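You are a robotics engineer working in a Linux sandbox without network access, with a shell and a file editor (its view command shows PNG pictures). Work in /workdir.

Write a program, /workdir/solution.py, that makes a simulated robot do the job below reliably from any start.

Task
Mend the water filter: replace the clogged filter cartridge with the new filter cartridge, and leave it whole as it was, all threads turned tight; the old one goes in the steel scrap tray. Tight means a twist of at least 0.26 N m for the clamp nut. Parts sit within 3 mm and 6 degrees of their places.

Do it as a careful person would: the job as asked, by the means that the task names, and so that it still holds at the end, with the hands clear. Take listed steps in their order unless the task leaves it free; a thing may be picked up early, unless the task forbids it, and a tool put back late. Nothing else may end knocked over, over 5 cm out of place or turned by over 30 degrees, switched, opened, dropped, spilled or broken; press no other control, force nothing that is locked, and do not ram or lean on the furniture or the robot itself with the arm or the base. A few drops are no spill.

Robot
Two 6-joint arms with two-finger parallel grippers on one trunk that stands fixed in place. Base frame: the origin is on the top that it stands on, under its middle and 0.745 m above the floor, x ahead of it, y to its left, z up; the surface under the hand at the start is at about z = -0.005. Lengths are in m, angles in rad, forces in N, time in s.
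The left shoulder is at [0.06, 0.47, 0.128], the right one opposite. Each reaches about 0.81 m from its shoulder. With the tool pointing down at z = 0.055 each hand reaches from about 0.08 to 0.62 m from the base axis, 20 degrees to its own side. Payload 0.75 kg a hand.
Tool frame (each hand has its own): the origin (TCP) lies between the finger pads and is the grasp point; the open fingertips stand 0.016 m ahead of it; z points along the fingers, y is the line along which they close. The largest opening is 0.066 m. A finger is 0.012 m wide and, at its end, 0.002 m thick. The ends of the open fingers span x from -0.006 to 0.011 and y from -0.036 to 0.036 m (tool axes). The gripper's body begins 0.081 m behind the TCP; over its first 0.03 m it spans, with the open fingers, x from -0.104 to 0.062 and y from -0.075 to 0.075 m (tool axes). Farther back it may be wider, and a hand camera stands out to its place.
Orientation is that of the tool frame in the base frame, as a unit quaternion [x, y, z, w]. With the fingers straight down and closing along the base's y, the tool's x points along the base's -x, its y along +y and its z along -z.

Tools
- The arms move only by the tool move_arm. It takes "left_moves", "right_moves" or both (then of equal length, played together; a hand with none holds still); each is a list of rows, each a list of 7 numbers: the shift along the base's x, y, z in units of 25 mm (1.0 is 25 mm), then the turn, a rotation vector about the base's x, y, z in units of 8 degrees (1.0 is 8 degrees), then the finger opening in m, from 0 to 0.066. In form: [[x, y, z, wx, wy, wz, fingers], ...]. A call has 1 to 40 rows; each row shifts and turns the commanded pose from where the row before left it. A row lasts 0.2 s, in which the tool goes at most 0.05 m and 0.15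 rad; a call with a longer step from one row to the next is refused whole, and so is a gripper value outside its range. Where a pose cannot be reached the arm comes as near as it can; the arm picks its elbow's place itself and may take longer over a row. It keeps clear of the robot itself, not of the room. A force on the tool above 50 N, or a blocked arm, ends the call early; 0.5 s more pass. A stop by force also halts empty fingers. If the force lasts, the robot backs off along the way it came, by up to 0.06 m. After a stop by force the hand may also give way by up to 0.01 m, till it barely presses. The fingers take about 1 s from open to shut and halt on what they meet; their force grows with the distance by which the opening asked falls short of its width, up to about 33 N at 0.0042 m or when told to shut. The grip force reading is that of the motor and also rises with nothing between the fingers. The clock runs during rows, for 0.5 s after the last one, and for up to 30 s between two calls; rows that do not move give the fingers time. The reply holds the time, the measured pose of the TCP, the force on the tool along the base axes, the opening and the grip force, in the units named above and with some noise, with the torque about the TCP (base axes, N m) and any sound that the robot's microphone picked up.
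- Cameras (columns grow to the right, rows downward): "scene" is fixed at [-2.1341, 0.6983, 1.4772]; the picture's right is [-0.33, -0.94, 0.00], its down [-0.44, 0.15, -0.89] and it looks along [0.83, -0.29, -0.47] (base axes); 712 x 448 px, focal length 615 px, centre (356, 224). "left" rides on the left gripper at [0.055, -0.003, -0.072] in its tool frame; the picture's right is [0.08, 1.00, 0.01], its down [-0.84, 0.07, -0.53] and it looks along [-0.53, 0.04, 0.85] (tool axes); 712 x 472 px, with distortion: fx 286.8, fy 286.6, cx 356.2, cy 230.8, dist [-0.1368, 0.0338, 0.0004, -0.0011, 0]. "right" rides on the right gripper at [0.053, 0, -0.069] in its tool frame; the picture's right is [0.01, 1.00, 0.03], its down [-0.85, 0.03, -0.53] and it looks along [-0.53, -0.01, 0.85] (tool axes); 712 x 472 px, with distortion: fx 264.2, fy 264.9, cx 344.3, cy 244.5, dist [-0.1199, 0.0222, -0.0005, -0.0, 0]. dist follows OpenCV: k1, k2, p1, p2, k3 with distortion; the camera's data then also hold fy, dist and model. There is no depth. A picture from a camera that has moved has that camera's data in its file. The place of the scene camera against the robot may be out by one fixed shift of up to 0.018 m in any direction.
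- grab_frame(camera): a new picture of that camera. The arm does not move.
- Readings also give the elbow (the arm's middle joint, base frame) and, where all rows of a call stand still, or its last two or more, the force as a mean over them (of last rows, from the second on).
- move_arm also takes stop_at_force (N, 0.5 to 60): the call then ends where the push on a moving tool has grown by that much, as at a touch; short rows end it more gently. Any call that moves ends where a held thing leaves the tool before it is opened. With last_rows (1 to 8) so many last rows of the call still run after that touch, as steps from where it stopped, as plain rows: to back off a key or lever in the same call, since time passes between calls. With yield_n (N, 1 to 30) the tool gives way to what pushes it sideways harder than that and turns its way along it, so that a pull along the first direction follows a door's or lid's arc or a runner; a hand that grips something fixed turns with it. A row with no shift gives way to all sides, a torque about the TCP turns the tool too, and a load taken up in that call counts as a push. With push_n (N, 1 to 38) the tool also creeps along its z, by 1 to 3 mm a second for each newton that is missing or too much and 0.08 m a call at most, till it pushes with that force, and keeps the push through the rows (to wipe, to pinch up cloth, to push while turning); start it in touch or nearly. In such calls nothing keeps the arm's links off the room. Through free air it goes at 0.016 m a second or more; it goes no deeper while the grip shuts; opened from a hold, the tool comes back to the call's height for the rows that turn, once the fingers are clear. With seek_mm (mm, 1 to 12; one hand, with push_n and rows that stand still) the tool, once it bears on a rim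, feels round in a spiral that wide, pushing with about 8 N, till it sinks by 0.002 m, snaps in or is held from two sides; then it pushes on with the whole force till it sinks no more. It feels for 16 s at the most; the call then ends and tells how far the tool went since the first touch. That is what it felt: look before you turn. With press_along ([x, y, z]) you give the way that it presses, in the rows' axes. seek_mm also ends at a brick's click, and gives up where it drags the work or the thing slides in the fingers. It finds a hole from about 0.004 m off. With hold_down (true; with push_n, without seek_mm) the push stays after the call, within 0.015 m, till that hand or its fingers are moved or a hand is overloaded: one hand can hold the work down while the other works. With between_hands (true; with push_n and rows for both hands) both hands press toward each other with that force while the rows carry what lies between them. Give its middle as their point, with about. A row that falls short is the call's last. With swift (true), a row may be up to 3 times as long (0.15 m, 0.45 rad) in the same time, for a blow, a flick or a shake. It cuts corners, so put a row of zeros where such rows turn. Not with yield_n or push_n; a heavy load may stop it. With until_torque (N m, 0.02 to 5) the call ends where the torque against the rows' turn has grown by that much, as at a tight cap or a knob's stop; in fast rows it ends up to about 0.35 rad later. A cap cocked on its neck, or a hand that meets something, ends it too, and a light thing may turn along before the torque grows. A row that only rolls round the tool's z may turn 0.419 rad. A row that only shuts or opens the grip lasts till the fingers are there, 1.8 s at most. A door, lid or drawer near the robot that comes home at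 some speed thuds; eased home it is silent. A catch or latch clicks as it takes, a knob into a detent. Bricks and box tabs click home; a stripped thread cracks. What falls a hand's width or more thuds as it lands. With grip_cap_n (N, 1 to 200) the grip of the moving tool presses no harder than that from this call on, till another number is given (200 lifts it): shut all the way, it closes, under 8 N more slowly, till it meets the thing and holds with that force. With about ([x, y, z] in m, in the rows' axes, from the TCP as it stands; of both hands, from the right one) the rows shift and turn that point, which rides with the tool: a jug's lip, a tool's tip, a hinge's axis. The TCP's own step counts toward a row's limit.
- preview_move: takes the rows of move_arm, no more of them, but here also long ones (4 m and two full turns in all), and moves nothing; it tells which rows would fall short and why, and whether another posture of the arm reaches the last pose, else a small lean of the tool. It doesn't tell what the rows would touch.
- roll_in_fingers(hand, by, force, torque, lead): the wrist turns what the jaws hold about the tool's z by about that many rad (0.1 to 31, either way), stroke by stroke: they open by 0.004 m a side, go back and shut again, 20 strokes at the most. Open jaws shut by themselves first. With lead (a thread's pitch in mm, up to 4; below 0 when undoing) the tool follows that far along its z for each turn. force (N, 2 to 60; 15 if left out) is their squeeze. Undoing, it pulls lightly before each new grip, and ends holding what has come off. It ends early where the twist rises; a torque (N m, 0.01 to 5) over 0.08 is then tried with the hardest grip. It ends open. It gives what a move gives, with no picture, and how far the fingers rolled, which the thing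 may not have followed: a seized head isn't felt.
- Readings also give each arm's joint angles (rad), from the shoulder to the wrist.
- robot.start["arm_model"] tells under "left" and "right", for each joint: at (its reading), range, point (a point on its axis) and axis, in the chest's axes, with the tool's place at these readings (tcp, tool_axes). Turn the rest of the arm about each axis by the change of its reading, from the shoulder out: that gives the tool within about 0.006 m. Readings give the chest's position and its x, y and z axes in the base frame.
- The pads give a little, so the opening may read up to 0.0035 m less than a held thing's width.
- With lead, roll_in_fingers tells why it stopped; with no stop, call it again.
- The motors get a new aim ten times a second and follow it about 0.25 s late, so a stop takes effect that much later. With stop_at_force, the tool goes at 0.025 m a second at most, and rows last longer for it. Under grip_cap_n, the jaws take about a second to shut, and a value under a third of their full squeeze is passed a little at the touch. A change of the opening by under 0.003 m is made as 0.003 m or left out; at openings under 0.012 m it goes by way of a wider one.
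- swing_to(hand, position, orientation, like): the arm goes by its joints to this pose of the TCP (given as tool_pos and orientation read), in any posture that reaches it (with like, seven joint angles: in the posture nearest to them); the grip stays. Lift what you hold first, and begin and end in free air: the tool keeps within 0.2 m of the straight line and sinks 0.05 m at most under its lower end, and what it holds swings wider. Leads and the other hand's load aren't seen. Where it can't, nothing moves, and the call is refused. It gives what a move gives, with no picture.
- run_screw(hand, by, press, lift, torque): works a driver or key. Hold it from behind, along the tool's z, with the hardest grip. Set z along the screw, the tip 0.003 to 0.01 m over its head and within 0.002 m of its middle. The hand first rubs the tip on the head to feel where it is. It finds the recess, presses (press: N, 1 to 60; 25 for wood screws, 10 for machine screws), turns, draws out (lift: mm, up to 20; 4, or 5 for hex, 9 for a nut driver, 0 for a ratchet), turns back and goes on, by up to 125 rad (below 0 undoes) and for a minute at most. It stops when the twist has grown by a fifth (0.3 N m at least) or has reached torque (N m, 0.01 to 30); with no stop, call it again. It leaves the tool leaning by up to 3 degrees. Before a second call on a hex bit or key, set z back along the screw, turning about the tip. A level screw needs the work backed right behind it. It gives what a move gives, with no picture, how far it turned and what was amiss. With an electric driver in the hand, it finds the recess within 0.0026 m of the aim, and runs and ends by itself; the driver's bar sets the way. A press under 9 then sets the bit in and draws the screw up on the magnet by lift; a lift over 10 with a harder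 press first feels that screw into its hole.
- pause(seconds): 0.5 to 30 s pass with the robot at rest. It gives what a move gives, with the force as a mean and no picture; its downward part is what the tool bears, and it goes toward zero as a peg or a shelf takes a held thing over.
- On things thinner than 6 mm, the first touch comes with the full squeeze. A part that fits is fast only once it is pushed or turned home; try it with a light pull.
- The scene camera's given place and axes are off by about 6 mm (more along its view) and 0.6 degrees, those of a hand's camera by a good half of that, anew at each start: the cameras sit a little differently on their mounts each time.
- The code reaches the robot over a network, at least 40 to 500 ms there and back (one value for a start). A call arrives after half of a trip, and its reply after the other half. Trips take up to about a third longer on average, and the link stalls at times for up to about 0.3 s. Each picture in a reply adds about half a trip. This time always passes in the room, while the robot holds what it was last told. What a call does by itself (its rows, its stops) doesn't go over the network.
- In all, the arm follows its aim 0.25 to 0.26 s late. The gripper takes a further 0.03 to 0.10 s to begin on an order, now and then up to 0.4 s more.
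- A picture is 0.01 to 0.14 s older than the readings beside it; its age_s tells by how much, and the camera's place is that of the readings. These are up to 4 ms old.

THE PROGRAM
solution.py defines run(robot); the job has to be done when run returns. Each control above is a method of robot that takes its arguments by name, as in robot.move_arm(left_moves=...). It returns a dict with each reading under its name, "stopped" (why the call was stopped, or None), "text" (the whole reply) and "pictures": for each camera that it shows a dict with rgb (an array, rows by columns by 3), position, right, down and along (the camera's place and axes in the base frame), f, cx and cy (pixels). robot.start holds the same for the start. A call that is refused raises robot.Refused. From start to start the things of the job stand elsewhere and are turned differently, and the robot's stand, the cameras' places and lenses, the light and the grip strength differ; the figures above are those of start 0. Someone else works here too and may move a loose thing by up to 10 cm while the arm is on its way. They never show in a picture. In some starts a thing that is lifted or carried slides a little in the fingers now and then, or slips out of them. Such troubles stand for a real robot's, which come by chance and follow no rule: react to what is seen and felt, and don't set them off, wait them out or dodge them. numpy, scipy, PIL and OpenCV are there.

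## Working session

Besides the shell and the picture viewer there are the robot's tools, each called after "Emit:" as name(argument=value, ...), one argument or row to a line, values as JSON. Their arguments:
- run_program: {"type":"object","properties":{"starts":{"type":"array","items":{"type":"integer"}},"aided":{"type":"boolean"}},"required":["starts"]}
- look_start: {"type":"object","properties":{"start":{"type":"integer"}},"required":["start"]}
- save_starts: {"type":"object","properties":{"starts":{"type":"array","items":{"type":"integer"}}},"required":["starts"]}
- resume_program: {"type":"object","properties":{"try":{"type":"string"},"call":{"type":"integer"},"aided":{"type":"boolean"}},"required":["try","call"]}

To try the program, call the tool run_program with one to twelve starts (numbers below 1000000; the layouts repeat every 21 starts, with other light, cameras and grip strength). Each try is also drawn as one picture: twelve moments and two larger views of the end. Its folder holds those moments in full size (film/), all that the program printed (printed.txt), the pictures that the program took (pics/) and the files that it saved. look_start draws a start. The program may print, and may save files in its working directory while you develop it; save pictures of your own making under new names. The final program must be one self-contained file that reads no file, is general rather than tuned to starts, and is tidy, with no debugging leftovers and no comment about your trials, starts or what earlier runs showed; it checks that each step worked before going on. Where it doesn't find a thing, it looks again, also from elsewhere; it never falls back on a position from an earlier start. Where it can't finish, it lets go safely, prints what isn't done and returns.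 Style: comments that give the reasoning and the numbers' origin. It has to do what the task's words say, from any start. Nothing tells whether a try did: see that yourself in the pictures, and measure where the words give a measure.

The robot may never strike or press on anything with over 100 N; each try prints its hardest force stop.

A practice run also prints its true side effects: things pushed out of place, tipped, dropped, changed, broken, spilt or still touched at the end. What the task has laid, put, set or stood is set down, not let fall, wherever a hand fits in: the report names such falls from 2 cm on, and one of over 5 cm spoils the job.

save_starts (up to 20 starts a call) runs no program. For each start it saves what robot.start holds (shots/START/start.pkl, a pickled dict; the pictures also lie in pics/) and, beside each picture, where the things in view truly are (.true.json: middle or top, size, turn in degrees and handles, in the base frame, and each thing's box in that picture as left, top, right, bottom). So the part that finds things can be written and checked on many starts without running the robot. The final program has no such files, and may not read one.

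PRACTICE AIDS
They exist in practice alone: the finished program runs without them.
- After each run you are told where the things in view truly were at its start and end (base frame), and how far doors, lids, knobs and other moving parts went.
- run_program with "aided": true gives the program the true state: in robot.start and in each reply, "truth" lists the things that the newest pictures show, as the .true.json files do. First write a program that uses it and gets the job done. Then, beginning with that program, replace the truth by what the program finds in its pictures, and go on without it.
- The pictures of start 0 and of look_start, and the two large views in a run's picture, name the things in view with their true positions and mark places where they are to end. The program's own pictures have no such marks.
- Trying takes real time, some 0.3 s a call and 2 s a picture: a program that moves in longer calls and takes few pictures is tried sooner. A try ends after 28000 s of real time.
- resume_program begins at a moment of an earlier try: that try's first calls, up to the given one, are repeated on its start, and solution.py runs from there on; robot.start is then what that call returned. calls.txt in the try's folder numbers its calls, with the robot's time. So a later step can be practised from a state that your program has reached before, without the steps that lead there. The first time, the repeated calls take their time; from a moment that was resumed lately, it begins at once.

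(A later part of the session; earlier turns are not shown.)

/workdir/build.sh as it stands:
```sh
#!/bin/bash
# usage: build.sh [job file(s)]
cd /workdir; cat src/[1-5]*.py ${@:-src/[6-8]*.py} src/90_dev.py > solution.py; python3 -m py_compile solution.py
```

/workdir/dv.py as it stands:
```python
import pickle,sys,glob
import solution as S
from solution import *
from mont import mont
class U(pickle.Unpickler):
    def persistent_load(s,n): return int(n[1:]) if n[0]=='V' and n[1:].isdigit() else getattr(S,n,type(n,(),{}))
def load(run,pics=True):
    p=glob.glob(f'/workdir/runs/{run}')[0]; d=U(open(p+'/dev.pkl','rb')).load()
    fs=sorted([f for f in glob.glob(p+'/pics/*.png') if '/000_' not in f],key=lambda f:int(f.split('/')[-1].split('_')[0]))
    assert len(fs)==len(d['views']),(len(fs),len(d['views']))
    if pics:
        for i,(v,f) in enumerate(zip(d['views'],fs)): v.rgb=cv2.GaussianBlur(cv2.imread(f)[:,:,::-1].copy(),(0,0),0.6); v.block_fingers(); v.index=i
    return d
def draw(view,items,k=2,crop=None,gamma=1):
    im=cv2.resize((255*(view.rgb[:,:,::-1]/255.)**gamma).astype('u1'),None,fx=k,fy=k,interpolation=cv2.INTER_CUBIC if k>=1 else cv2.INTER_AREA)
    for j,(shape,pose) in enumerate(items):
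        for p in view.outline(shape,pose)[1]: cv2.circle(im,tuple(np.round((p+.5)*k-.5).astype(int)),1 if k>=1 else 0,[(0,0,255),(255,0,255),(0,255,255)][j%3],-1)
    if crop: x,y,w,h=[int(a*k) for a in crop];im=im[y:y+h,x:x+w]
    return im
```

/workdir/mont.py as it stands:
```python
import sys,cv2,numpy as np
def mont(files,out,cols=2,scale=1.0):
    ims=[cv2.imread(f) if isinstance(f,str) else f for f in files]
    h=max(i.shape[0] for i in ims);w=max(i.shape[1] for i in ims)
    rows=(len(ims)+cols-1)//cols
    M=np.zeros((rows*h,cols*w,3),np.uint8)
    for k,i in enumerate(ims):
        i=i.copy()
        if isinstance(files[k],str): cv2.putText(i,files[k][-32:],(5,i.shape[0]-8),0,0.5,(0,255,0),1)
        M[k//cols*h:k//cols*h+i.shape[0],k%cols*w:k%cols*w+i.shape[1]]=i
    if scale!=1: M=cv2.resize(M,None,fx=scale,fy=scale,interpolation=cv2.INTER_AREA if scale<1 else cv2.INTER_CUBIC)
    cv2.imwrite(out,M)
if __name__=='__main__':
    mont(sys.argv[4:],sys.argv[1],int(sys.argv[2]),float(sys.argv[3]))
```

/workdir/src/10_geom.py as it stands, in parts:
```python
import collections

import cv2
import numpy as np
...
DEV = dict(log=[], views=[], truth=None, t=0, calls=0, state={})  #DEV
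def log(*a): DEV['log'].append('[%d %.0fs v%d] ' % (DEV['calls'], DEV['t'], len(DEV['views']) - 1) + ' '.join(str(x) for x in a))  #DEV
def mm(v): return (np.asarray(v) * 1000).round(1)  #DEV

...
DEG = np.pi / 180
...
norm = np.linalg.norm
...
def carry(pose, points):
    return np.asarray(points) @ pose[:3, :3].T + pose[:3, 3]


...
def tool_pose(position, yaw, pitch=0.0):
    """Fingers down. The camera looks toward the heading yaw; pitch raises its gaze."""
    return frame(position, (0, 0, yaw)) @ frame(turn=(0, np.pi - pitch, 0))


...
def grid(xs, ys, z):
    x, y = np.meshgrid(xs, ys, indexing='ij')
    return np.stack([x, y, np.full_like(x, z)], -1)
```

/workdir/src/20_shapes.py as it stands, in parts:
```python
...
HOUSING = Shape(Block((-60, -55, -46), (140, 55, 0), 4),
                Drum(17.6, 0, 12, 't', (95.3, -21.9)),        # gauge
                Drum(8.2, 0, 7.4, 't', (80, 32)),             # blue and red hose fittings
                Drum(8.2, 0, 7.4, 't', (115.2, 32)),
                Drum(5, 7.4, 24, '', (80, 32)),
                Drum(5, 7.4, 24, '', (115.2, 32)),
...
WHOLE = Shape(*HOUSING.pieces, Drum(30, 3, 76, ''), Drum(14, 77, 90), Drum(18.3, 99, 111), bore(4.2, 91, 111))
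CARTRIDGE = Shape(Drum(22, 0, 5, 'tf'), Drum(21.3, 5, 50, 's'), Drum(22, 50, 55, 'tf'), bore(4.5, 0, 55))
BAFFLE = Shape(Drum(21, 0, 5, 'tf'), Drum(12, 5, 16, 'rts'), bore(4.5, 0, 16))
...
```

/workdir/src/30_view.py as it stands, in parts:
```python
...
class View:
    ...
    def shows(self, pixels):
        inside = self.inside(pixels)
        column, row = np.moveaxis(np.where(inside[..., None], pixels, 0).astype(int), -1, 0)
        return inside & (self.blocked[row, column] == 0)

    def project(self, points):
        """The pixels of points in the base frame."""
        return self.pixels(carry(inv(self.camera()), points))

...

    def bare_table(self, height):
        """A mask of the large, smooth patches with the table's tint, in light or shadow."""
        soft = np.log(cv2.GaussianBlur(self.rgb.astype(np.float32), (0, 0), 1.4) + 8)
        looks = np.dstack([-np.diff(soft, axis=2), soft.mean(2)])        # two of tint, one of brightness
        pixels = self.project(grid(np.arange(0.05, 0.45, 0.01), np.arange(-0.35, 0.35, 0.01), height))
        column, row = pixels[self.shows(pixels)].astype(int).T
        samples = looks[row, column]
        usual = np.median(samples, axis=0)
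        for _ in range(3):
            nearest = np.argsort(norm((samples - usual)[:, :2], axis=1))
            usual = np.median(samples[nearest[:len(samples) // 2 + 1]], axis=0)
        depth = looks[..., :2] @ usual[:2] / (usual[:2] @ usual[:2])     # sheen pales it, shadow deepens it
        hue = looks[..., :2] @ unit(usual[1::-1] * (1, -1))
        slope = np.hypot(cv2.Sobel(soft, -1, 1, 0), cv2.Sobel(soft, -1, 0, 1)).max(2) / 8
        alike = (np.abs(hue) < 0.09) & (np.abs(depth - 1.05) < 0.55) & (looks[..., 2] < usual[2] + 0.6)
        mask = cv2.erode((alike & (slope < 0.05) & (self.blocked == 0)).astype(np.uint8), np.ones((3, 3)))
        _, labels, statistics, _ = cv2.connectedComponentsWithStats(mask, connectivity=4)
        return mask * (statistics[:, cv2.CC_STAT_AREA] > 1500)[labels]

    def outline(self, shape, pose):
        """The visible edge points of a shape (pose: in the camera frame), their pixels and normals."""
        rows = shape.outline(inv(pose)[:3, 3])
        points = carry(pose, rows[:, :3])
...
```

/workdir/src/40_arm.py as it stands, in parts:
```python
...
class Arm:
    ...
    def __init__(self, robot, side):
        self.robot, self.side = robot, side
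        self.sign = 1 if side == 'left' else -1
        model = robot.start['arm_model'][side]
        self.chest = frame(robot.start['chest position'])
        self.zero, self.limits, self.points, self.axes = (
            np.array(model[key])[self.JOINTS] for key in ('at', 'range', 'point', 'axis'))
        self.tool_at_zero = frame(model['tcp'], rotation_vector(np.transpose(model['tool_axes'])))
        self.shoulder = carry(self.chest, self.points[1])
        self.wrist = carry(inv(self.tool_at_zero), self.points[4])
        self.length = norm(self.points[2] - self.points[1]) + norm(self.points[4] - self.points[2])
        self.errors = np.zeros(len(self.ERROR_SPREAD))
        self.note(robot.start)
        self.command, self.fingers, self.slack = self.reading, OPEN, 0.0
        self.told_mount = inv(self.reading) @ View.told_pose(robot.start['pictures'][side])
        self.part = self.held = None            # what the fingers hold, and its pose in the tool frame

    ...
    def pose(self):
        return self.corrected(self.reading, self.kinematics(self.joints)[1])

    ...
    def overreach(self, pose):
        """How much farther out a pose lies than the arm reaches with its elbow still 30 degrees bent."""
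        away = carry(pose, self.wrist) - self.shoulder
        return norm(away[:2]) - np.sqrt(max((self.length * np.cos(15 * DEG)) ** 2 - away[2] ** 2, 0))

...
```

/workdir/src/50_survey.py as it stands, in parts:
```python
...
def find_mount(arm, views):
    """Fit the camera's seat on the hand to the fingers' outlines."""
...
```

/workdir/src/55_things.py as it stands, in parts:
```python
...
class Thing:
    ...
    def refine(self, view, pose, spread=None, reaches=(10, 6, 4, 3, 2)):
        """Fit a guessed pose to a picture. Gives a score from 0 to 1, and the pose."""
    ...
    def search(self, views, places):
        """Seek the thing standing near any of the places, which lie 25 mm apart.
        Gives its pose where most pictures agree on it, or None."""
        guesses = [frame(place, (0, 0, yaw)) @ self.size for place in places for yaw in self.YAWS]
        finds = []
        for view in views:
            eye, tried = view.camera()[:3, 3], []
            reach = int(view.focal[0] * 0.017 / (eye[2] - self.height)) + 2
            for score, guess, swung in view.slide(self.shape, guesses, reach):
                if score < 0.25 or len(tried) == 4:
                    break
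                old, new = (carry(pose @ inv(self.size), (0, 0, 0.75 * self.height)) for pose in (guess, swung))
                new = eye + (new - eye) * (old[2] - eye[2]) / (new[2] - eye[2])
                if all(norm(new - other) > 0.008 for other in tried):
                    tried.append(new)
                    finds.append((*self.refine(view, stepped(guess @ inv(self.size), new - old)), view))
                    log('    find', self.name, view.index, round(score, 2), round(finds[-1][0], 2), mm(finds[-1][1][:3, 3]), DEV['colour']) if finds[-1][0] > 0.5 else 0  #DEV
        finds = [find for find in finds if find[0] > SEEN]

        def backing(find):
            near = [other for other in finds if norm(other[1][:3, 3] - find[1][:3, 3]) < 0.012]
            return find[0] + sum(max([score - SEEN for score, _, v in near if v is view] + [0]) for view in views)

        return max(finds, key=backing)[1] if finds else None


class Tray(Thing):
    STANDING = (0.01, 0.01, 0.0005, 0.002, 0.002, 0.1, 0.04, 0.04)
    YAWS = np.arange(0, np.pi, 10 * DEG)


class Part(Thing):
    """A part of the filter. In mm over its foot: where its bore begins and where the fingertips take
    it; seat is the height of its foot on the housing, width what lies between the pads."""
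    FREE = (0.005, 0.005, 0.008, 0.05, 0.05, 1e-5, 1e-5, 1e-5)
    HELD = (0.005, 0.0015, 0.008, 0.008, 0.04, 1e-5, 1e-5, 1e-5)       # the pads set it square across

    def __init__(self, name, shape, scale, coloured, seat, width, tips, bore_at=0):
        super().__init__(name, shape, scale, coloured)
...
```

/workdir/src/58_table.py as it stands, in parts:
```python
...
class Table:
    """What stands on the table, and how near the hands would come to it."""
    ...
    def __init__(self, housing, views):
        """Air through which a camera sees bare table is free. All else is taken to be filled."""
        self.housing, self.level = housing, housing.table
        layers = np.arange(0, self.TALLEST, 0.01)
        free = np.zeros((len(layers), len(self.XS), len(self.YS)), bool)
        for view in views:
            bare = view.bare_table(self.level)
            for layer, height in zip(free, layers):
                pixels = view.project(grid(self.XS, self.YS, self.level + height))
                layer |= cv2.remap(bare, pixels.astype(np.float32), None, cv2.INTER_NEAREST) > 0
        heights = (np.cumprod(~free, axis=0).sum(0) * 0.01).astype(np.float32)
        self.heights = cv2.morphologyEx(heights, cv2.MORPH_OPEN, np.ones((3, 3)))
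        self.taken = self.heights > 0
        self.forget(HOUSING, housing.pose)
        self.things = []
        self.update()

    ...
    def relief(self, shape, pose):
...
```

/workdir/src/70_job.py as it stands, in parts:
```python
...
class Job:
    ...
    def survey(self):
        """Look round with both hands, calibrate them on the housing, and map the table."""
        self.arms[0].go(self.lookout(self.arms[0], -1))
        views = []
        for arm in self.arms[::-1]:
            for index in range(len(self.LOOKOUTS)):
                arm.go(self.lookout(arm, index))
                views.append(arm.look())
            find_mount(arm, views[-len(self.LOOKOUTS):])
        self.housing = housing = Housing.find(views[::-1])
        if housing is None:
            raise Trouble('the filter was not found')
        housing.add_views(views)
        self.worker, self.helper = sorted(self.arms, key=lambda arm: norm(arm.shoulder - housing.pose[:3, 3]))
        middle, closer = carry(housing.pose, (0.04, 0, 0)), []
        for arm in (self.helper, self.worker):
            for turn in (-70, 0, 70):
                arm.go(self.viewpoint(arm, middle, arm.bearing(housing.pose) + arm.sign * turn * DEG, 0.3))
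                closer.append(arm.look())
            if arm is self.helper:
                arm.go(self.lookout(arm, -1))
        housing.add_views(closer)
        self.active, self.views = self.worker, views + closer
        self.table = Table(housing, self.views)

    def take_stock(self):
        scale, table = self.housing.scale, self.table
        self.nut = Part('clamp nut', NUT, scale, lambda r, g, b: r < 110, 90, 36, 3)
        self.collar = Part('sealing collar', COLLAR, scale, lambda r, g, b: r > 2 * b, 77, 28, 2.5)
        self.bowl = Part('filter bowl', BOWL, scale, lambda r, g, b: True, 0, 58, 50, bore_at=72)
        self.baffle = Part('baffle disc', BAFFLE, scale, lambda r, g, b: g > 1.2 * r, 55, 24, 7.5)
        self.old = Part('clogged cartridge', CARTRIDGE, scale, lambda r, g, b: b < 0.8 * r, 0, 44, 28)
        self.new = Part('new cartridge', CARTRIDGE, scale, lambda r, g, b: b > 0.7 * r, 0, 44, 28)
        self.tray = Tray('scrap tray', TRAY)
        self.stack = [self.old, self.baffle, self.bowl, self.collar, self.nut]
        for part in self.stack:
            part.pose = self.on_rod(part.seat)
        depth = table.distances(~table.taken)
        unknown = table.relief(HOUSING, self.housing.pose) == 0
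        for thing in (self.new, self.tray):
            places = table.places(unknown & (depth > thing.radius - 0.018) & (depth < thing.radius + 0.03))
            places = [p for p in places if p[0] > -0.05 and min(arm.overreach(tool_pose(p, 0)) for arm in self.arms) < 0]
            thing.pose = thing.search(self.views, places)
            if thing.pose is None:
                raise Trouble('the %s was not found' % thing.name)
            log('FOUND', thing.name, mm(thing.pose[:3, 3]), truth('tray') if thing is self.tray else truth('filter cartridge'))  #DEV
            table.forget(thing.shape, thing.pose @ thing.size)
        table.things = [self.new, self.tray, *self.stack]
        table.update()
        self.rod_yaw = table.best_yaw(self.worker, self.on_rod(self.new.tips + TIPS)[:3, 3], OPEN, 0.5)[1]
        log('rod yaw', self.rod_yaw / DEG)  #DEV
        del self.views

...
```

```bash
cd /workdir; sort -n /tmp/mem.log | tail -1; for d in runs/007*; do echo $d; grep -v "guess\|mount\| cal \|find" $d/log.txt | cut -d']' -f2- | grep -v "^ match" | tail -5 | cut -c1-200; done; grep find runs/007_start{4,11}/log.txt | cut -d']' -f2- | awk '{$1=$1};1' | sed 's/find //;s/new cartridge/N/;s/scrap tray/T/' | cut -d']' -f1 | tr '\n' ';'
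cat > hm.py <<'EOF'
import sys,dv
from dv import *
ims=[]
for r in sorted(glob.glob('runs/'+sys.argv[1])):
    d=load(r[5:],False); j=d['state']['job']; T=j.table
    h=np.max([T.heights,T.relief(HOUSING,j.housing.pose)]+[T.relief(t.shape,t.pose@t.size) for t in T.things],0)
    im=cv2.applyColorMap((h/0.29*255).clip(0,255).astype('u1'),cv2.COLORMAP_JET); im[h==0]=255; im[(h==0)&T.taken]=200
    im=cv2.resize(im[::-1,::-1],None,fx=2,fy=2,interpolation=0); cv2.putText(im,r[5:],(5,15),0,.5,(255,255,255)); 
    o={t['name']:t for v in d['views'] for t in v.truth or [] if 'centre' in t}
    for n,t in o.items():
        if not any(k in n for k in('cartr','baffle','bowl','collar','nut')):
            p=(int((0.62-t['centre'][1])*400),int((0.62-t['centre'][0])*400)); cv2.circle(im,p,2,(0,0,0),-1); cv2.putText(im,'%d'%(t['size'][2]*100),p,0,.5,(255,0,255),1)
    ims.append(im)
mont(ims,'v/a.png',3)
EOF
python3 hm.py '007*'
```

```text
1148
runs/007_start0
 housing [ 0.1895  0.0702  0.0479 -1.4616  1.0295] [0.95 0.96 0.95 0.89 0.91 0.93 0.95 0.94 0.96 0.96 0.98 0.96 0.97 0.93 0.91]
 FOUND new cartridge [  57.6 -104.4    1.6] filter cartridge [0.059, -0.102, 0.024] tilt 0 yaw 166.0
 FOUND scrap tray [ 327.1 -187.5    0.5] steel scrap tray [0.331, -0.188, 0.011] tilt 0 yaw 95.0
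 rod yaw 0.0
 cpu 21.484514413
runs/007_start11
 housing [ 0.2331  0.1159  0.0435 -1.7024  0.9924] [0.95 0.91 0.92 0.93 0.94 0.91 0.97 0.96 0.95 0.91 0.9  0.9  0.94]
 FOUND new cartridge [124.3  23.8  -1.4] filter cartridge [0.122, 0.027, 0.022] tilt 0 yaw 82.0
 FOUND scrap tray [ 117.7 -149.1   -2.1] steel scrap tray [0.123, -0.153, 0.011] tilt 0 yaw 99.0
 rod yaw 0.0
 cpu 23.864051682
runs/007_start16
 housing [ 0.1842  0.1613  0.0419 -1.5982  0.9504] [0.93 0.88 0.95 0.89 0.83 0.91 0.89 0.94 0.87 0.93 0.96 0.92 0.98 0.94 0.9 ]
 FOUND new cartridge [87.8 83.6 -1.5] filter cartridge [0.088, 0.085, 0.021] tilt 0 yaw -53.0
 FOUND scrap tray [ 250.6 -107.8   -1.8] steel scrap tray [0.251, -0.11, 0.009] tilt 0 yaw 93.0
 rod yaw 0.0
 cpu 21.888917800999998
runs/007_start17
 housing [ 0.1864  0.0725  0.0477 -1.5298  1.0606] [0.89 0.99 0.94 0.89 0.96 0.9  0.95 0.91 0.92 0.91 0.93 0.97 0.92 0.88]
 FOUND new cartridge [ 218.3 -269.1   -0. ] filter cartridge [0.218, -0.267, 0.027] tilt 0 yaw 161.0
 FOUND scrap tray [ 273.  -387.2   -1.1] steel scrap tray [0.271, -0.391, 0.014] tilt 0 yaw -97.0
 rod yaw -90.0
 cpu 22.922505533
runs/007_start4
 housing [ 0.113   0.2317  0.0484 -1.5395  1.036 ] [0.93 0.82 0.87 0.98 0.9  0.87 0.92 0.93 0.97 0.89 0.91 0.92 0.97 0.97 0.94]
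 FOUND new cartridge [ 68.4 -84.9   2.1] filter cartridge [0.061, -0.086, 0.027] tilt 0 yaw 165.0
 FOUND scrap tray [-76.3 522.9   0.6] steel scrap tray [0.137, -0.274, 0.014] tilt 0 yaw -86.0
 rod yaw 0.0
 cpu 18.7752018
runs/007_start9
 housing [ 0.2618  0.0753  0.0352 -1.5265  0.9238] [0.94 0.97 0.93 0.94 0.98 0.99 0.93 0.96 0.96 0.95 0.97 0.95 0.96 0.89]
 FOUND new cartridge [ 232.6 -199.2   -7.1] filter cartridge [0.234, -0.2, 0.017] tilt 0 yaw -97.0
 FOUND scrap tray [ 217.1 -414.8   -7.2] steel scrap tray [0.216, -0.419, 0.006] tilt 0 yaw -68.0
 rod yaw 0.0
 cpu 21.516880847
N 0 1.0 0.92 [ 67.6 -85.3 1.6;N 0 0.92 0.64 [116.6 392.3 0.5;N 0 0.8 0.51 [118.3 418.3 0.7;N 0 0.63 0.68 [ 280.3 -223.6 0.6;N 1 0.87 0.76 [ 65.6 -84.7 -0.9;N 1 0.64 0.57 [ 377.9 -329.4 0.6;N 2 0.92 0.75 [ 66. -84.7 -0.8;N 2 0.58 0.58 [ 286.3 -224.7 0.7;N 3 0.93 0.87 [ 66.1 -83.7 0.1;N 4 0.9 0.81 [ 66.7 -83.8 0.1;N 4 0.77 0.61 [34.7 5. 0.5;N 5 0.95 0.89 [ 68. -86.5 1.6;N 5 0.77 0.57 [133.5 290.2 0.8;N 6 0.73 0.61 [ 335.2 -460.3 1. ;N 7 0.91 0.79 [ 68.6 -86.7 -0.2;N 7 0.77 0.56 [36.1 -5.1 0.8;N 7 0.62 0.6 [ 300.1 -476. 0.6;N 8 0.95 0.77 [ 67.8 -86.7 0.3;N 8 0.71 0.56 [ 335.1 -684.6 0.3;N 8 0.66 0.57 [ 425.3 -597.4 0.8;N 9 0.96 0.84 [ 67.2 -86.9 -0.1;N 10 0.94 0.8 [ 68. -86.1 0.3;N 10 0.83 0.61 [114.6 291. 0.8;N 11 0.94 0.87 [ 68.5 -86.4 -0.1;N 11 0.73 0.63 [ 174.9 -274.9 0.7;N 12 0.93 0.84 [ 69.6 -85.6 0.5;N 13 0.67 0.63 [ 430. -486.3 0.7;N 14 0.76 0.85 [ 67.7 -84.5 1.4;N 14 0.69 0.66 [-47.9 716.9 -0.3;N 14 0.67 0.68 [154.7 598.9 1.1;N 15 0.61 0.6 [144.7 708.4 -0.9;N 16 0.96 0.59 [144.6 414.8 0.8;N 16 0.94 1.0 [ 68.4 -84.9 2.1;N 16 0.65 0.68 [-51.9 709.7 0.7;N 17 0.69 0.6 [ 36.2 -62.7 0.9;N 18 0.95 0.85 [ 68.7 -85.8 0.4;N 18 0.7 0.65 [ 537.3 -658.2 1.6;N 19 0.94 0.86 [ 69.3 -85.5 0.5;N 19 0.64 0.58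 [ 119.9 -305.3 0.4;N 19 0.59 0.55 [-33.7 576.1 0.6;T 0 0.69 0.67 [104.1 388.8 0.8;T 0 0.54 0.51 [ 104.2 -481.2 0.8;T 1 0.62 0.52 [ 7.3 -5.9 0.7;T 2 0.6 0.66 [17. -2.4 0.7;T 2 0.53 0.61 [11.3 -1.3 0.7;T 2 0.52 0.59 [ 21.4 -20.4 0.8;T 3 0.98 0.65 [-86.3 523.6 0.7;T 3 0.98 0.59 [-106.3 536.6 0.7;T 3 0.97 0.69 [-86.2 524.8 0.7;T 3 0.95 0.52 [-86.7 524.3 0.7;T 4 0.94 0.83 [-80.3 533.4 0.7;T 4 0.85 0.73 [-84.2 530.3 0.7;T 4 0.85 0.67 [-84.2 545.1 0.8;T 4 0.84 0.8 [-80.9 532. 0.7;T 5 0.79 0.61 [ 351.4 -449. 0.8;T 5 0.78 0.82 [ -64.8 -464.8 0.7;T 5 0.73 0.87 [ -53.2 -485.3 0.8;T 5 0.72 0.8 [ -63.9 -495.9 0.8;T 6 0.75 0.71 [ 358.3 -442.6 0.7;T 6 0.67 0.52 [ 325.4 -439.4 0.7;T 6 0.64 0.74 [ 352.5 -541.8 0.8;T 6 0.63 0.6 [ 335. -489.9 0.8;T 7 0.61 0.72 [ 105.9 -437.9 0.8;T 7 0.59 0.69 [ 116.1 -448.8 0.8;T 7 0.54 0.53 [103.8 485.2 0.7;T 7 0.54 0.6 [103.7 408.7 0.8;T 8 0.72 0.53 [ 400.2 -608.7 0.7;T 8 0.7 0.59 [ 400.3 -613.3 0.7;T 8 0.68 0.66 [ 395.3 -586.5 0.8;T 8 0.68 0.62 [ 399. -604.6 0.7;T 9 0.76 0.68 [ 352.8 -456.4 0.8;T 9 0.71 0.71 [ 343.1 -464.7 0.7;T 10 0.95 0.66 [ -48.6 -430.5 0.7;T 10 0.91 0.78 [ -54.1 -379.1 0.8;T 10 0.91 0.56 [ -58.8 -424.4 0.7;T 10 0.86 0.8 [ -44.5 -368.8 0.8;T 11 0.98 0.81 [ -80.5 -528.3 0.7;T 11 0.96 0.8 [ -80.4 -530.1 0.6;T 11 0.94 0.84 [ -80.3 -529.5 0.7;T 11 0.9 0.75 [ -79.5 -541.9 0.7;T 12 0.62 0.56 [-9.3 11.6 0.7;T 12 0.6 0.66 [-43.4 495.4 0.8;T 12 0.59 0.56 [ 0.1 -7.8 0.8;T 12 0.58 0.52 [ 6.5 -0.5 0.8;T 13 0.76 0.8 [108.1 503.7 0.8;T 13 0.76 0.82 [108.4 412.6 0.8;T 13 0.72 0.72 [118.9 487.6 0.8;T 13 0.7 0.74 [119.1 420. 0.8;T 14 0.94 0.89 [-76.3 522.2 0.7;T 14 0.85 0.91 [-76.3 522.9 0.6;T 14 0.83 0.69 [-79.3 532.4 0.7;T 14 0.78 0.61 [120.3 385.6 0.7;T 15 0.86 0.71 [-69.6 524.7 0.6;T 15 0.85 0.65 [-70.6 520.3 0.7;T 15 0.79 0.53 [-77.1 522.3 0.7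;T 16 0.9 0.89 [-73.6 518.4 0.7;T 16 0.81 0.92 [-69. 518.5 0.7;T 17 0.65 0.64 [ 16.7 -29.8 0.8;T 17 0.65 0.61 [31.2 5.2 0.7;T 17 0.6 0.55 [9.4 3.3 0.7;T 18 0.86 0.66 [ -70.1 -521.7 0.7;T 18 0.82 0.61 [ -70.9 -521.4 0.7;T 19 0.53 0.55 [11.6 -8.6 0.8;T 19 0.52 0.55 [109.8 411.4 0.8;T 19 0.52 0.59 [102.2 398.6 0.7;N 0 0.96 0.93 [124.2 23.3 -1.3;N 1 0.87 0.78 [123. 26.7 -3.4;N 1 0.64 0.54 [ 97.1 -116.2 -2.1;N 2 0.86 0.71 [122.7 25.7 -2.7;N 3 0.87 0.83 [121.1 26.9 -2.7;N 4 0.87 0.85 [123.5 25.4 -2.1;N 4 0.87 0.55 [ 86. -390.1 -2.1;N 4 0.77 0.56 [-18. 62.1 -2.1;N 4 0.74 0.51 [-2.8 37.7 -2.3;N 5 0.94 0.9 [125. 23.1 -1.8;N 5 0.84 0.68 [ 635.9 -542.2 -1.7;N 5 0.81 0.74 [31.6 -6.4 -2.1;N 6 0.9 0.76 [ 536.5 -513.1 -2.1;N 6 0.67 0.65 [ 328.2 -556.1 -1.9;N 6 0.67 0.58 [ 147.1 -117.3 -2.2;N 7 1.0 0.96 [123.6 24.2 -0.6;N 7 0.63 0.52 [ 141.1 -384.4 -2. ;N 8 0.84 0.85 [123.6 23. -2.6;N 8 0.71 0.56 [ 571.1 -638.6 -1.6;N 9 0.89 0.79 [123.1 23.5 -2.8;N 9 0.79 0.57 [ 374.2 -284.4 -1.9;N 10 0.84 0.83 [122.6 23.1 -2.3;N 11 0.89 0.79 [124.4 23. -2.4;N 11 0.69 0.67 [-20.2 -66.4 -2.4;N 12 0.95 0.99 [124.3 23.8 -1.4;N 12 0.84 0.61 [ 15.2 -30.1 -2.2;N 12 0.83 0.53 [314.6 61. -2.1;N 13 0.77 0.51 [ 349.8 -336.1 -2.1;N 14 0.91 0.88 [123.6 24.5 -1.8;N 15 0.92 0.92 [124.1 23.8 -1.2;N 15 0.67 0.58 [105. 723.7 -3.4;N 15 0.65 0.55 [106.4 714.3 -3.2;N 16 0.94 0.85 [123.9 23.6 -1.7;N 16 0.58 0.51 [145.1 662.7 -2.2;N 17 0.89 0.8 [123.7 23.5 -2.2;N 17 0.54 0.55 [ 148.6 -139. -1.7;N 17 0.52 0.55 [ 154.5 -126.8 -1.3;N 18 0.87 0.83 [123.6 23.2 -2.7;N 18 0.72 0.51 [ 150.9 -156.9 -2.2;N 19 0.89 0.53 [ 372.7 -287.2 -2.1;N 19 0.71 0.56 [ 344.7 -380.4 -2. ;T 0 0.98 1.0 [ 124.4 -156.9 -2.1;T 0 0.87 0.81 [ 131.7 -149.3 -2.1;T 0 0.81 0.93 [ 108.9 -152.4 -2.1;T 0 0.79 0.7 [ 129.6 -148.8 -2.1;T 1 0.8 0.86 [ 402.9 -323.3 -2.1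;T 2 0.96 1.0 [ 122.7 -156.6 -2.1;T 2 0.96 0.84 [ 132.5 -158.3 -2.1;T 2 0.91 0.69 [ 140.9 -151.8 -2.1;T 2 0.85 0.95 [ 131.3 -148.1 -2.1;T 3 0.99 0.83 [-62.9 381.7 -2.1;T 3 0.99 0.77 [-54.7 370.4 -2.2;T 3 0.99 0.95 [ 122.5 -162.5 -2.2;T 3 0.97 0.94 [ 147.5 -159.2 -2.2;T 4 0.97 1.0 [ 120.5 -156.7 -2.1;T 4 0.97 0.83 [537.8 550.3 -2.1;T 4 0.93 0.61 [417.1 688.6 -2.1;T 5 0.98 1.0 [ 123.8 -158. -2.1;T 5 0.96 0.98 [ 124.6 -163.6 -2.1;T 5 0.88 0.58 [ 521.4 -503.6 -2.1;T 5 0.88 0.83 [ 342.6 -437.4 -2.1;T 6 0.89 0.69 [ 536.2 -353.3 -2.1;T 6 0.84 0.84 [ 371.3 -437.7 -2. ;T 6 0.83 0.66 [ 335.6 -497.7 -2.1;T 6 0.81 0.87 [ 100.3 -509.8 -2.1;T 7 0.96 0.98 [ 117.8 -154.3 -2.1;T 7 0.91 0.75 [107. 392.3 -2.1;T 7 0.88 0.77 [ 114.8 -145. -2.1;T 8 1.0 1.0 [ 122.1 -151.4 -2.1;T 8 0.95 0.86 [ 132.3 -139.5 -2.1;T 8 0.89 0.7 [ 562.1 -642.6 -2. ;T 8 0.87 0.62 [ 539.5 -659.5 -2.1;T 9 0.95 0.97 [ 118.6 -155.9 -2.1;T 9 0.91 0.8 [ 139.6 -141.1 -2.1;T 9 0.9 0.82 [ 131. -142.2 -2.1;T 9 0.84 0.85 [ 105.8 -145.8 -2.1;T 10 0.99 0.89 [ -72.7 -380.5 -2.1;T 10 0.98 0.97 [ 127.5 -150.2 -2.1;T 10 0.95 0.86 [ -62.5 -370.5 -2.1;T 10 0.95 0.54 [ 474.1 -400.6 -2.1;T 11 0.98 1.0 [ 121.9 -138.4 -2.2;T 11 0.94 0.61 [ 456.4 -277.3 -2.1;T 11 0.92 0.91 [ 130.5 -123.1 -2. ;T 11 0.91 1.0 [ 121.9 -138.5 -2.2;T 12 0.92 1.0 [ 124.3 -153.9 -2.1;T 12 0.91 0.88 [ 120.2 -125.3 -2.1;T 12 0.87 0.86 [ 130.2 -139.7 -2.1;T 12 0.81 1.0 [ 124.4 -154. -2.1;T 13 0.8 0.81 [ 381.7 -298.4 -2.1;T 13 0.77 0.64 [ 342.6 -334.3 -2.1;T 13 0.76 0.69 [ 391.5 -294.2 -2.1;T 14 0.95 0.93 [ 130.3 -154.9 -2.1;T 14 0.91 0.92 [ 128.4 -148.7 -2.1;T 14 0.9 0.93 [ 141.6 -151.2 -2.1;T 14 0.88 0.9 [ 133.8 -145. -2.1;T 15 0.86 0.78 [487. 575.3 -2. ;T 15 0.77 0.94 [378.2 589.6 -2. ;T 16 0.95 1.0 [ 117.7 -149.1 -2.1;T 16 0.83 0.66 [ 121. -148.3 -2.1;T 16 0.83 0.59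 [ 133.2 -147.5 -2.1;T 16 0.73 0.81 [ 136.8 -157.2 -2.1;T 17 0.98 1.0 [ 123.1 -153.2 -2.1;T 17 0.95 0.95 [ 133. -142.2 -2.1;T 17 0.93 1.0 [ 123.1 -153.2 -2.1;T 17 0.92 0.91 [ 142.7 -140.8 -2.2;T 18 0.93 0.54 [ 572.1 -633.1 -2.1;T 18 0.93 0.67 [ 572.2 -618.5 -2.1;T 18 0.9 0.72 [ 574.3 -631.4 -2.1;T 19 0.73 0.59 [117.2 394.2 -2.1;T 19 0.65 0.53 [125.6 401.9 -2.1;
```

View /workdir/v/a.png

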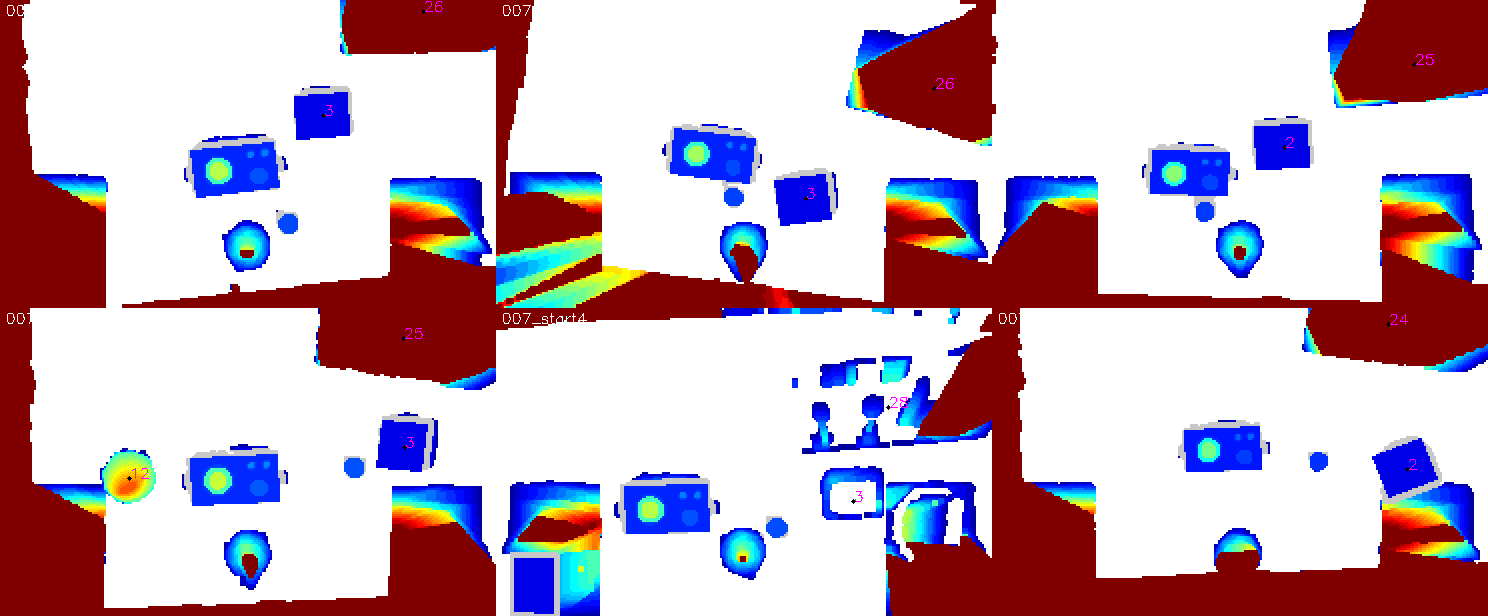

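```bash
cd /workdir && cat > t1.py <<'EOF'
import sys,dv
from dv import *
ims=[]
for r,idx in (('007_start11',(1,2,8,12)),('007_start4',(1,2,8,16)),('007_start17',(0,1,5,6))):
    d=load(r); j=d['state']['job']
    for i in idx:
        v=d['views'][i]; sc,p=j.new.refine(v,j.new.pose); c=v.project(carry(p,(0,0,.03))).clip(45,None)
        im=draw(v,v.fits[-1:],4,(c[0]-45,c[1]-45,90,90),0.8).copy(); cv2.putText(im,'%.2f'%sc,(5,15),0,.5,(0,255,0)); ims.append(im)
mont(ims,'v/a.png',4)
EOF
python3 t1.py
```

```text
Traceback (most recent call last):
  File "/workdir/t1.py", line 7, in <module>
    v=d['views'][i]; sc,p=j.new.refine(v,j.new.pose); c=v.project(carry(p,(0,0,.03))).clip(45,None)
                          ~~~~~~~~~~~~^^^^^^^^^^^^^^
  File "/workdir/solution.py", line 793, in refine
    return result.support[0] - 0.2 * (not self.coloured(*colour)), found
                                          ~~~~~~~~~~~~~^^^^^^^^^
TypeError: fn() takes no arguments
```

View /workdir/v/a.png

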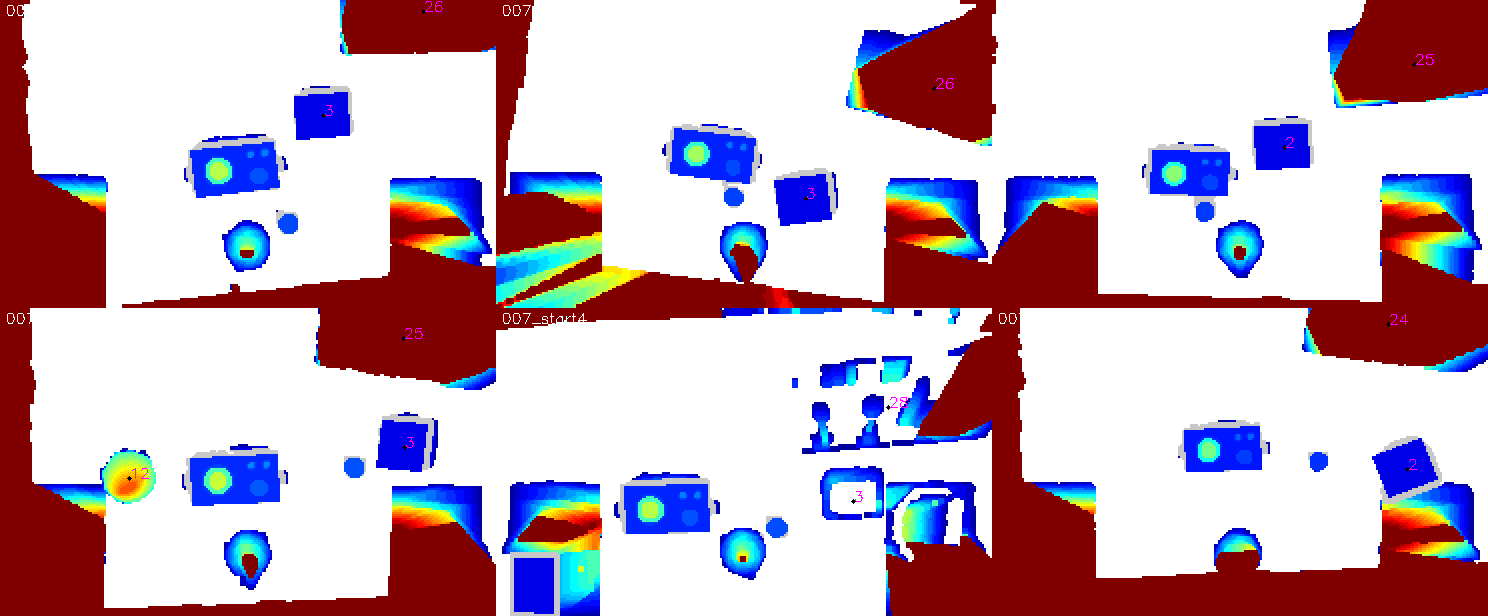

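```bash
cd /workdir && sed -i "s/def persistent_load(s,n): return /def persistent_load(s,n): return (lambda *a:True) if n=='fn' else /" dv.py && python3 - <<'EOF'
p='/workdir/src/30_view.py'; s=open(p).read()
a=s.index("    def bare_table("); b=s.index("        depth = looks")
s=s[:a]+'''    def looks(self):
        """For each pixel two figures of tint and one of brightness, and how fast its colour changes."""
        soft = np.log(cv2.GaussianBlur(self.rgb.astype(np.float32), (0, 0), 1.4) + 8)
        slope = np.hypot(cv2.Sobel(soft, -1, 1, 0), cv2.Sobel(soft, -1, 0, 1)).max(2) / 8
        return np.dstack([-np.diff(soft, axis=2), soft.mean(2)]), slope

    @functools.cached_property
    def bare(self):
        """A mask of the large, smooth patches with the table's tint, in light or shadow."""
        (looks, slope), usual = self.looks(), self.arm.table_looks
'''+s[b:]
s=s.replace('''        slope = np.hypot(cv2.Sobel(soft, -1, 1, 0), cv2.Sobel(soft, -1, 0, 1)).max(2) / 8
        alike''','''        alike''')
s=s.replace('''> 1500)[labels]
''','''> 1500)[labels]

    def sees_table_through(self, points):
        return cv2.remap(self.bare, self.project(points).astype(np.float32), None, cv2.INTER_NEAREST) > 0
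''')
open(p,'w').write(s)
p='/workdir/src/10_geom.py'; s=open(p).read(); s=s.replace("import collections\n","import collections\nimport functools\n"); open(p,'w').write(s)
p='/workdir/src/50_survey.py'; s=open(p).read()
s+='''def find_table_looks(arm, views):
    """The table has the commonest tint that a camera sees in front of the robot, greys apart."""
    samples = []
    for view in views:
        pixels = view.project(grid(np.arange(0.05, 0.45, 0.01), np.arange(-0.35, 0.35, 0.01), 0))
        column, row = pixels[view.shows(pixels)].astype(int).T
        samples.append(view.looks()[0][row, column])
    samples = np.vstack(samples)
    depth = norm(samples[:, :2], axis=1)
    usual = np.median(samples[depth > np.median(depth)], axis=0)
    for _ in range(3):
        usual = np.median(samples[norm((samples - usual)[:, :2], axis=1) < 0.15], axis=0)
    arm.table_looks = usual


'''
open(p,'w').write(s)
p='/workdir/src/40_arm.py'; s=open(p).read()
s=s.replace("        self.part = self.held = None ","        self.table_looks = None\n        self.part = self.held = None ")
open(p,'w').write(s)
p='/workdir/src/58_table.py'; s=open(p).read()
s=s.replace('''            bare = view.bare_table(self.level)
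''','').replace('''                pixels = view.project(grid(self.XS, self.YS, self.level + height))
                layer |= cv2.remap(bare, pixels.astype(np.float32), None, cv2.INTER_NEAREST) > 0
''','''                layer |= view.sees_table_through(grid(self.XS, self.YS, self.level + height))
''')
open(p,'w').write(s)
p='/workdir/src/55_things.py'; s=open(p).read()
s=s.replace('''    YAWS = np.arange(0, np.pi, 10 * DEG)
''','''    YAWS = np.arange(0, np.pi, 10 * DEG)

    def refine(self, view, pose, spread=None, reaches=(6, 4, 3, 2)):
        """Many things have four straight edges; the tray also has table round it and none in it."""
        score, pose = super().refine(view, pose, spread, reaches)
        rim = self.shape.pieces[0].rows[None, :, :3]
        outside = [view.sees_table_through(carry(pose, rim * (1.25, 1.25, up))) for up in (0, 1)]
        inside = view.sees_table_through(carry(pose, rim * (0.8, 0.8, 1)))
        return score - 0.5 * max(0.8 - np.mean(outside[0] | outside[1]), 0) - 2 * inside.mean(), pose
''')
s=s.replace("if finds[-1][0] > 0.5 else 0","if finds[-1][0] > 0.5 and len(views) == 1 else 0")
s=s.replace('''        return max(finds, key=backing)[1] if finds else None''','''        log('    backing', self.name, [(round(backing(f), 2), mm(f[1][:2, 3]).tolist()) for f in sorted(finds, key=backing)[::-1] if f is max(finds, key=backing) or norm((f[1] - max(finds, key=backing)[1])[:2, 3]) > 0.05][:2])  #DEV
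        return max(finds, key=backing)[1] if finds else None''')
open(p,'w').write(s)
p='/workdir/src/70_job.py'; s=open(p).read()
s=s.replace('''            find_mount(arm, views[-len(self.LOOKOUTS):])
''','''            find_mount(arm, views[-len(self.LOOKOUTS):])
            find_table_looks(arm, views[-len(self.LOOKOUTS):])
''')
s=s.replace('''            places = [p for p in places if p[0] > -0.05 and min(arm.overreach(tool_pose(p, 0)) for arm in self.arms) < 0]
''','''            places = [p for p in places if p[0] > -0.05 and 0.13 < min(norm((p - arm.shoulder)[:2]) for arm in self.arms) < 0.58]
''')
open(p,'w').write(s)
EOF
./build.sh; cat > t2.py <<'EOF'
import sys,dv
from dv import *
for r in sys.argv[1:]:
    d=load(r); j=d['state']['job']; V=d['views'][:20]
    for arm in j.arms: find_table_looks(arm,[v for v in V if v.arm is arm][:7]); print(arm.table_looks,end=' ')
    j.views=V; j.table=Table(j.housing,V); DEV['truth']=V[-1].truth; DEV['log'].clear(); j.take_stock(); print('\n'+'\n'.join(DEV['log']).replace('np.float64',''))
EOF
(python3 t2.py 007_start4 007_start9 & python3 t2.py 007_start11 007_start17; wait); python3 t1.py
```

```text
[0.3922 0.2924 4.7923] [0.4321 0.2571 4.8637] 
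[0 0s v-1]     backing new cartridge [((5.27), [124.3, 23.8]), ((0.91), [536.9, -513.4])]
[0 0s v-1] FOUND new cartridge [124.3  23.8  -1.4] filter cartridge [0.122, 0.027, 0.022] tilt 0 yaw 82.0
[0 0s v-1]     backing scrap tray [((4.38), [128.7, -153.4]), ((0.9), [378.3, 589.6])]
[0 0s v-1] FOUND scrap tray [ 128.7 -153.4   -2.1] steel scrap tray [0.123, -0.153, 0.011] tilt 0 yaw 99.0
[0 0s v-1] rod yaw 0.0
[0.1982 0.4262 4.5788] [0.2149 0.3413 4.5314] 
[0 0s v-1]     backing new cartridge [((4.8), [218.3, -269.1]), ((1.02), [246.9, -344.0])]
[0 0s v-1] FOUND new cartridge [ 218.3 -269.1   -0. ] filter cartridge [0.218, -0.267, 0.027] tilt 0 yaw 161.0
[0 0s v-1]     backing scrap tray [((2.4), [271.6, -394.3]), ((0.9), [393.3, 547.7])]
[0 0s v-1] FOUND scrap tray [ 271.6 -394.3   -1.1] steel scrap tray [0.271, -0.391, 0.014] tilt 0 yaw -97.0
[0 0s v-1] rod yaw -90.0
[0.324  0.3622 4.5951] [0.3171 0.4832 4.5744] 
[0 0s v-1]     backing new cartridge [((4.88), [68.4, -84.9]), ((1.02), [120.4, -215.1])]
[0 0s v-1] FOUND new cartridge [ 68.4 -84.9   2.1] filter cartridge [0.061, -0.086, 0.027] tilt 0 yaw 165.0
[0 0s v-1]     backing scrap tray [((2.87), [148.3, -275.1]), ((1.0), [396.4, -155.5])]
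[0 0s v-1] FOUND scrap tray [ 148.3 -275.1    0.8] steel scrap tray [0.137, -0.274, 0.014] tilt 0 yaw -86.0
[0 0s v-1] rod yaw 0.0
[0.2243 0.0896 4.4195] [0.263  0.131  4.4329] 
[0 0s v-1]     backing new cartridge [((5.32), [232.6, -199.2]), ((1.01), [241.4, -397.9])]
[0 0s v-1] FOUND new cartridge [ 232.6 -199.2   -7.1] filter cartridge [0.234, -0.2, 0.017] tilt 0 yaw -97.0
[0 0s v-1]     backing scrap tray [((1.7), [213.9, -416.0]), ((0.99), [559.9, -197.2])]
[0 0s v-1] FOUND scrap tray [ 213.9 -416.    -7.3] steel scrap tray [0.216, -0.419, 0.006] tilt 0 yaw -68.0
[0 0s v-1] rod yaw 0.0
```

View /workdir/v/a.png

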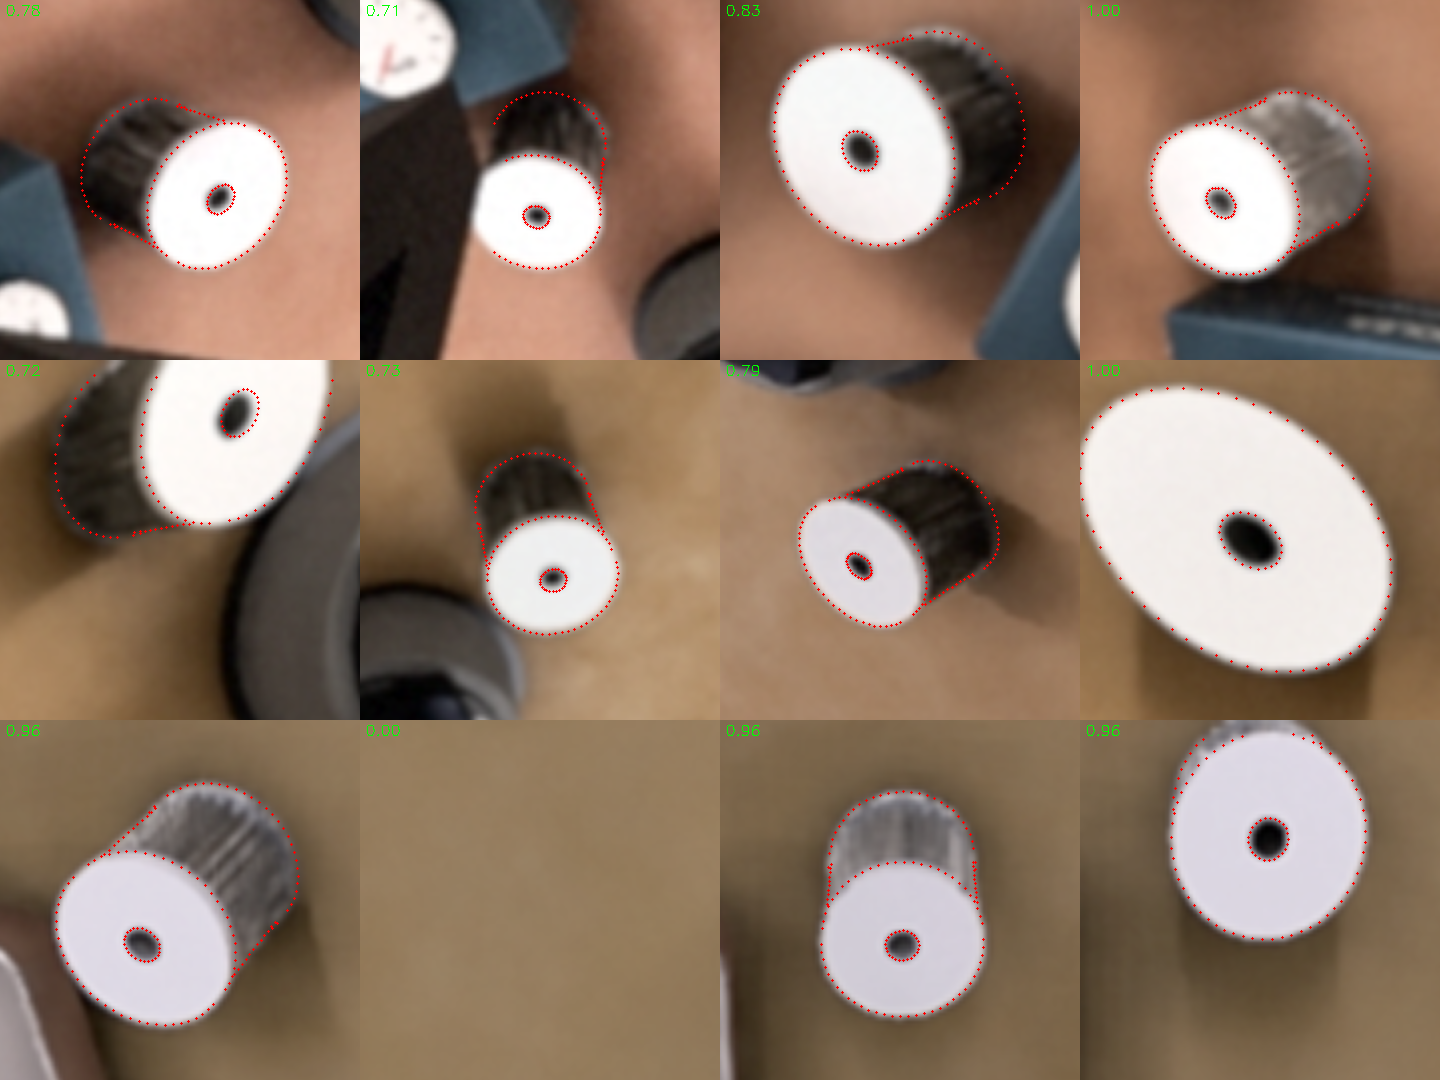

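```bash
cd /workdir && sed -i "s/CARTRIDGE = Shape(Drum(22, 0, 5, 'tf'), Drum(21.3, 5, 50, 's'), Drum(22, 50, 55, 'tf')/CARTRIDGE = Shape(Drum(22, 0, 5, 'rtf'), Drum(21.3, 5, 50, 's'), Drum(22, 50, 55, 'rtf')/" src/20_shapes.py && ./build.sh && grep -c "DEV\['survey'\] = 1" solution.py; pgrep -f "free -m" | head -2; : > /tmp/mem.log
```

```text
0
```

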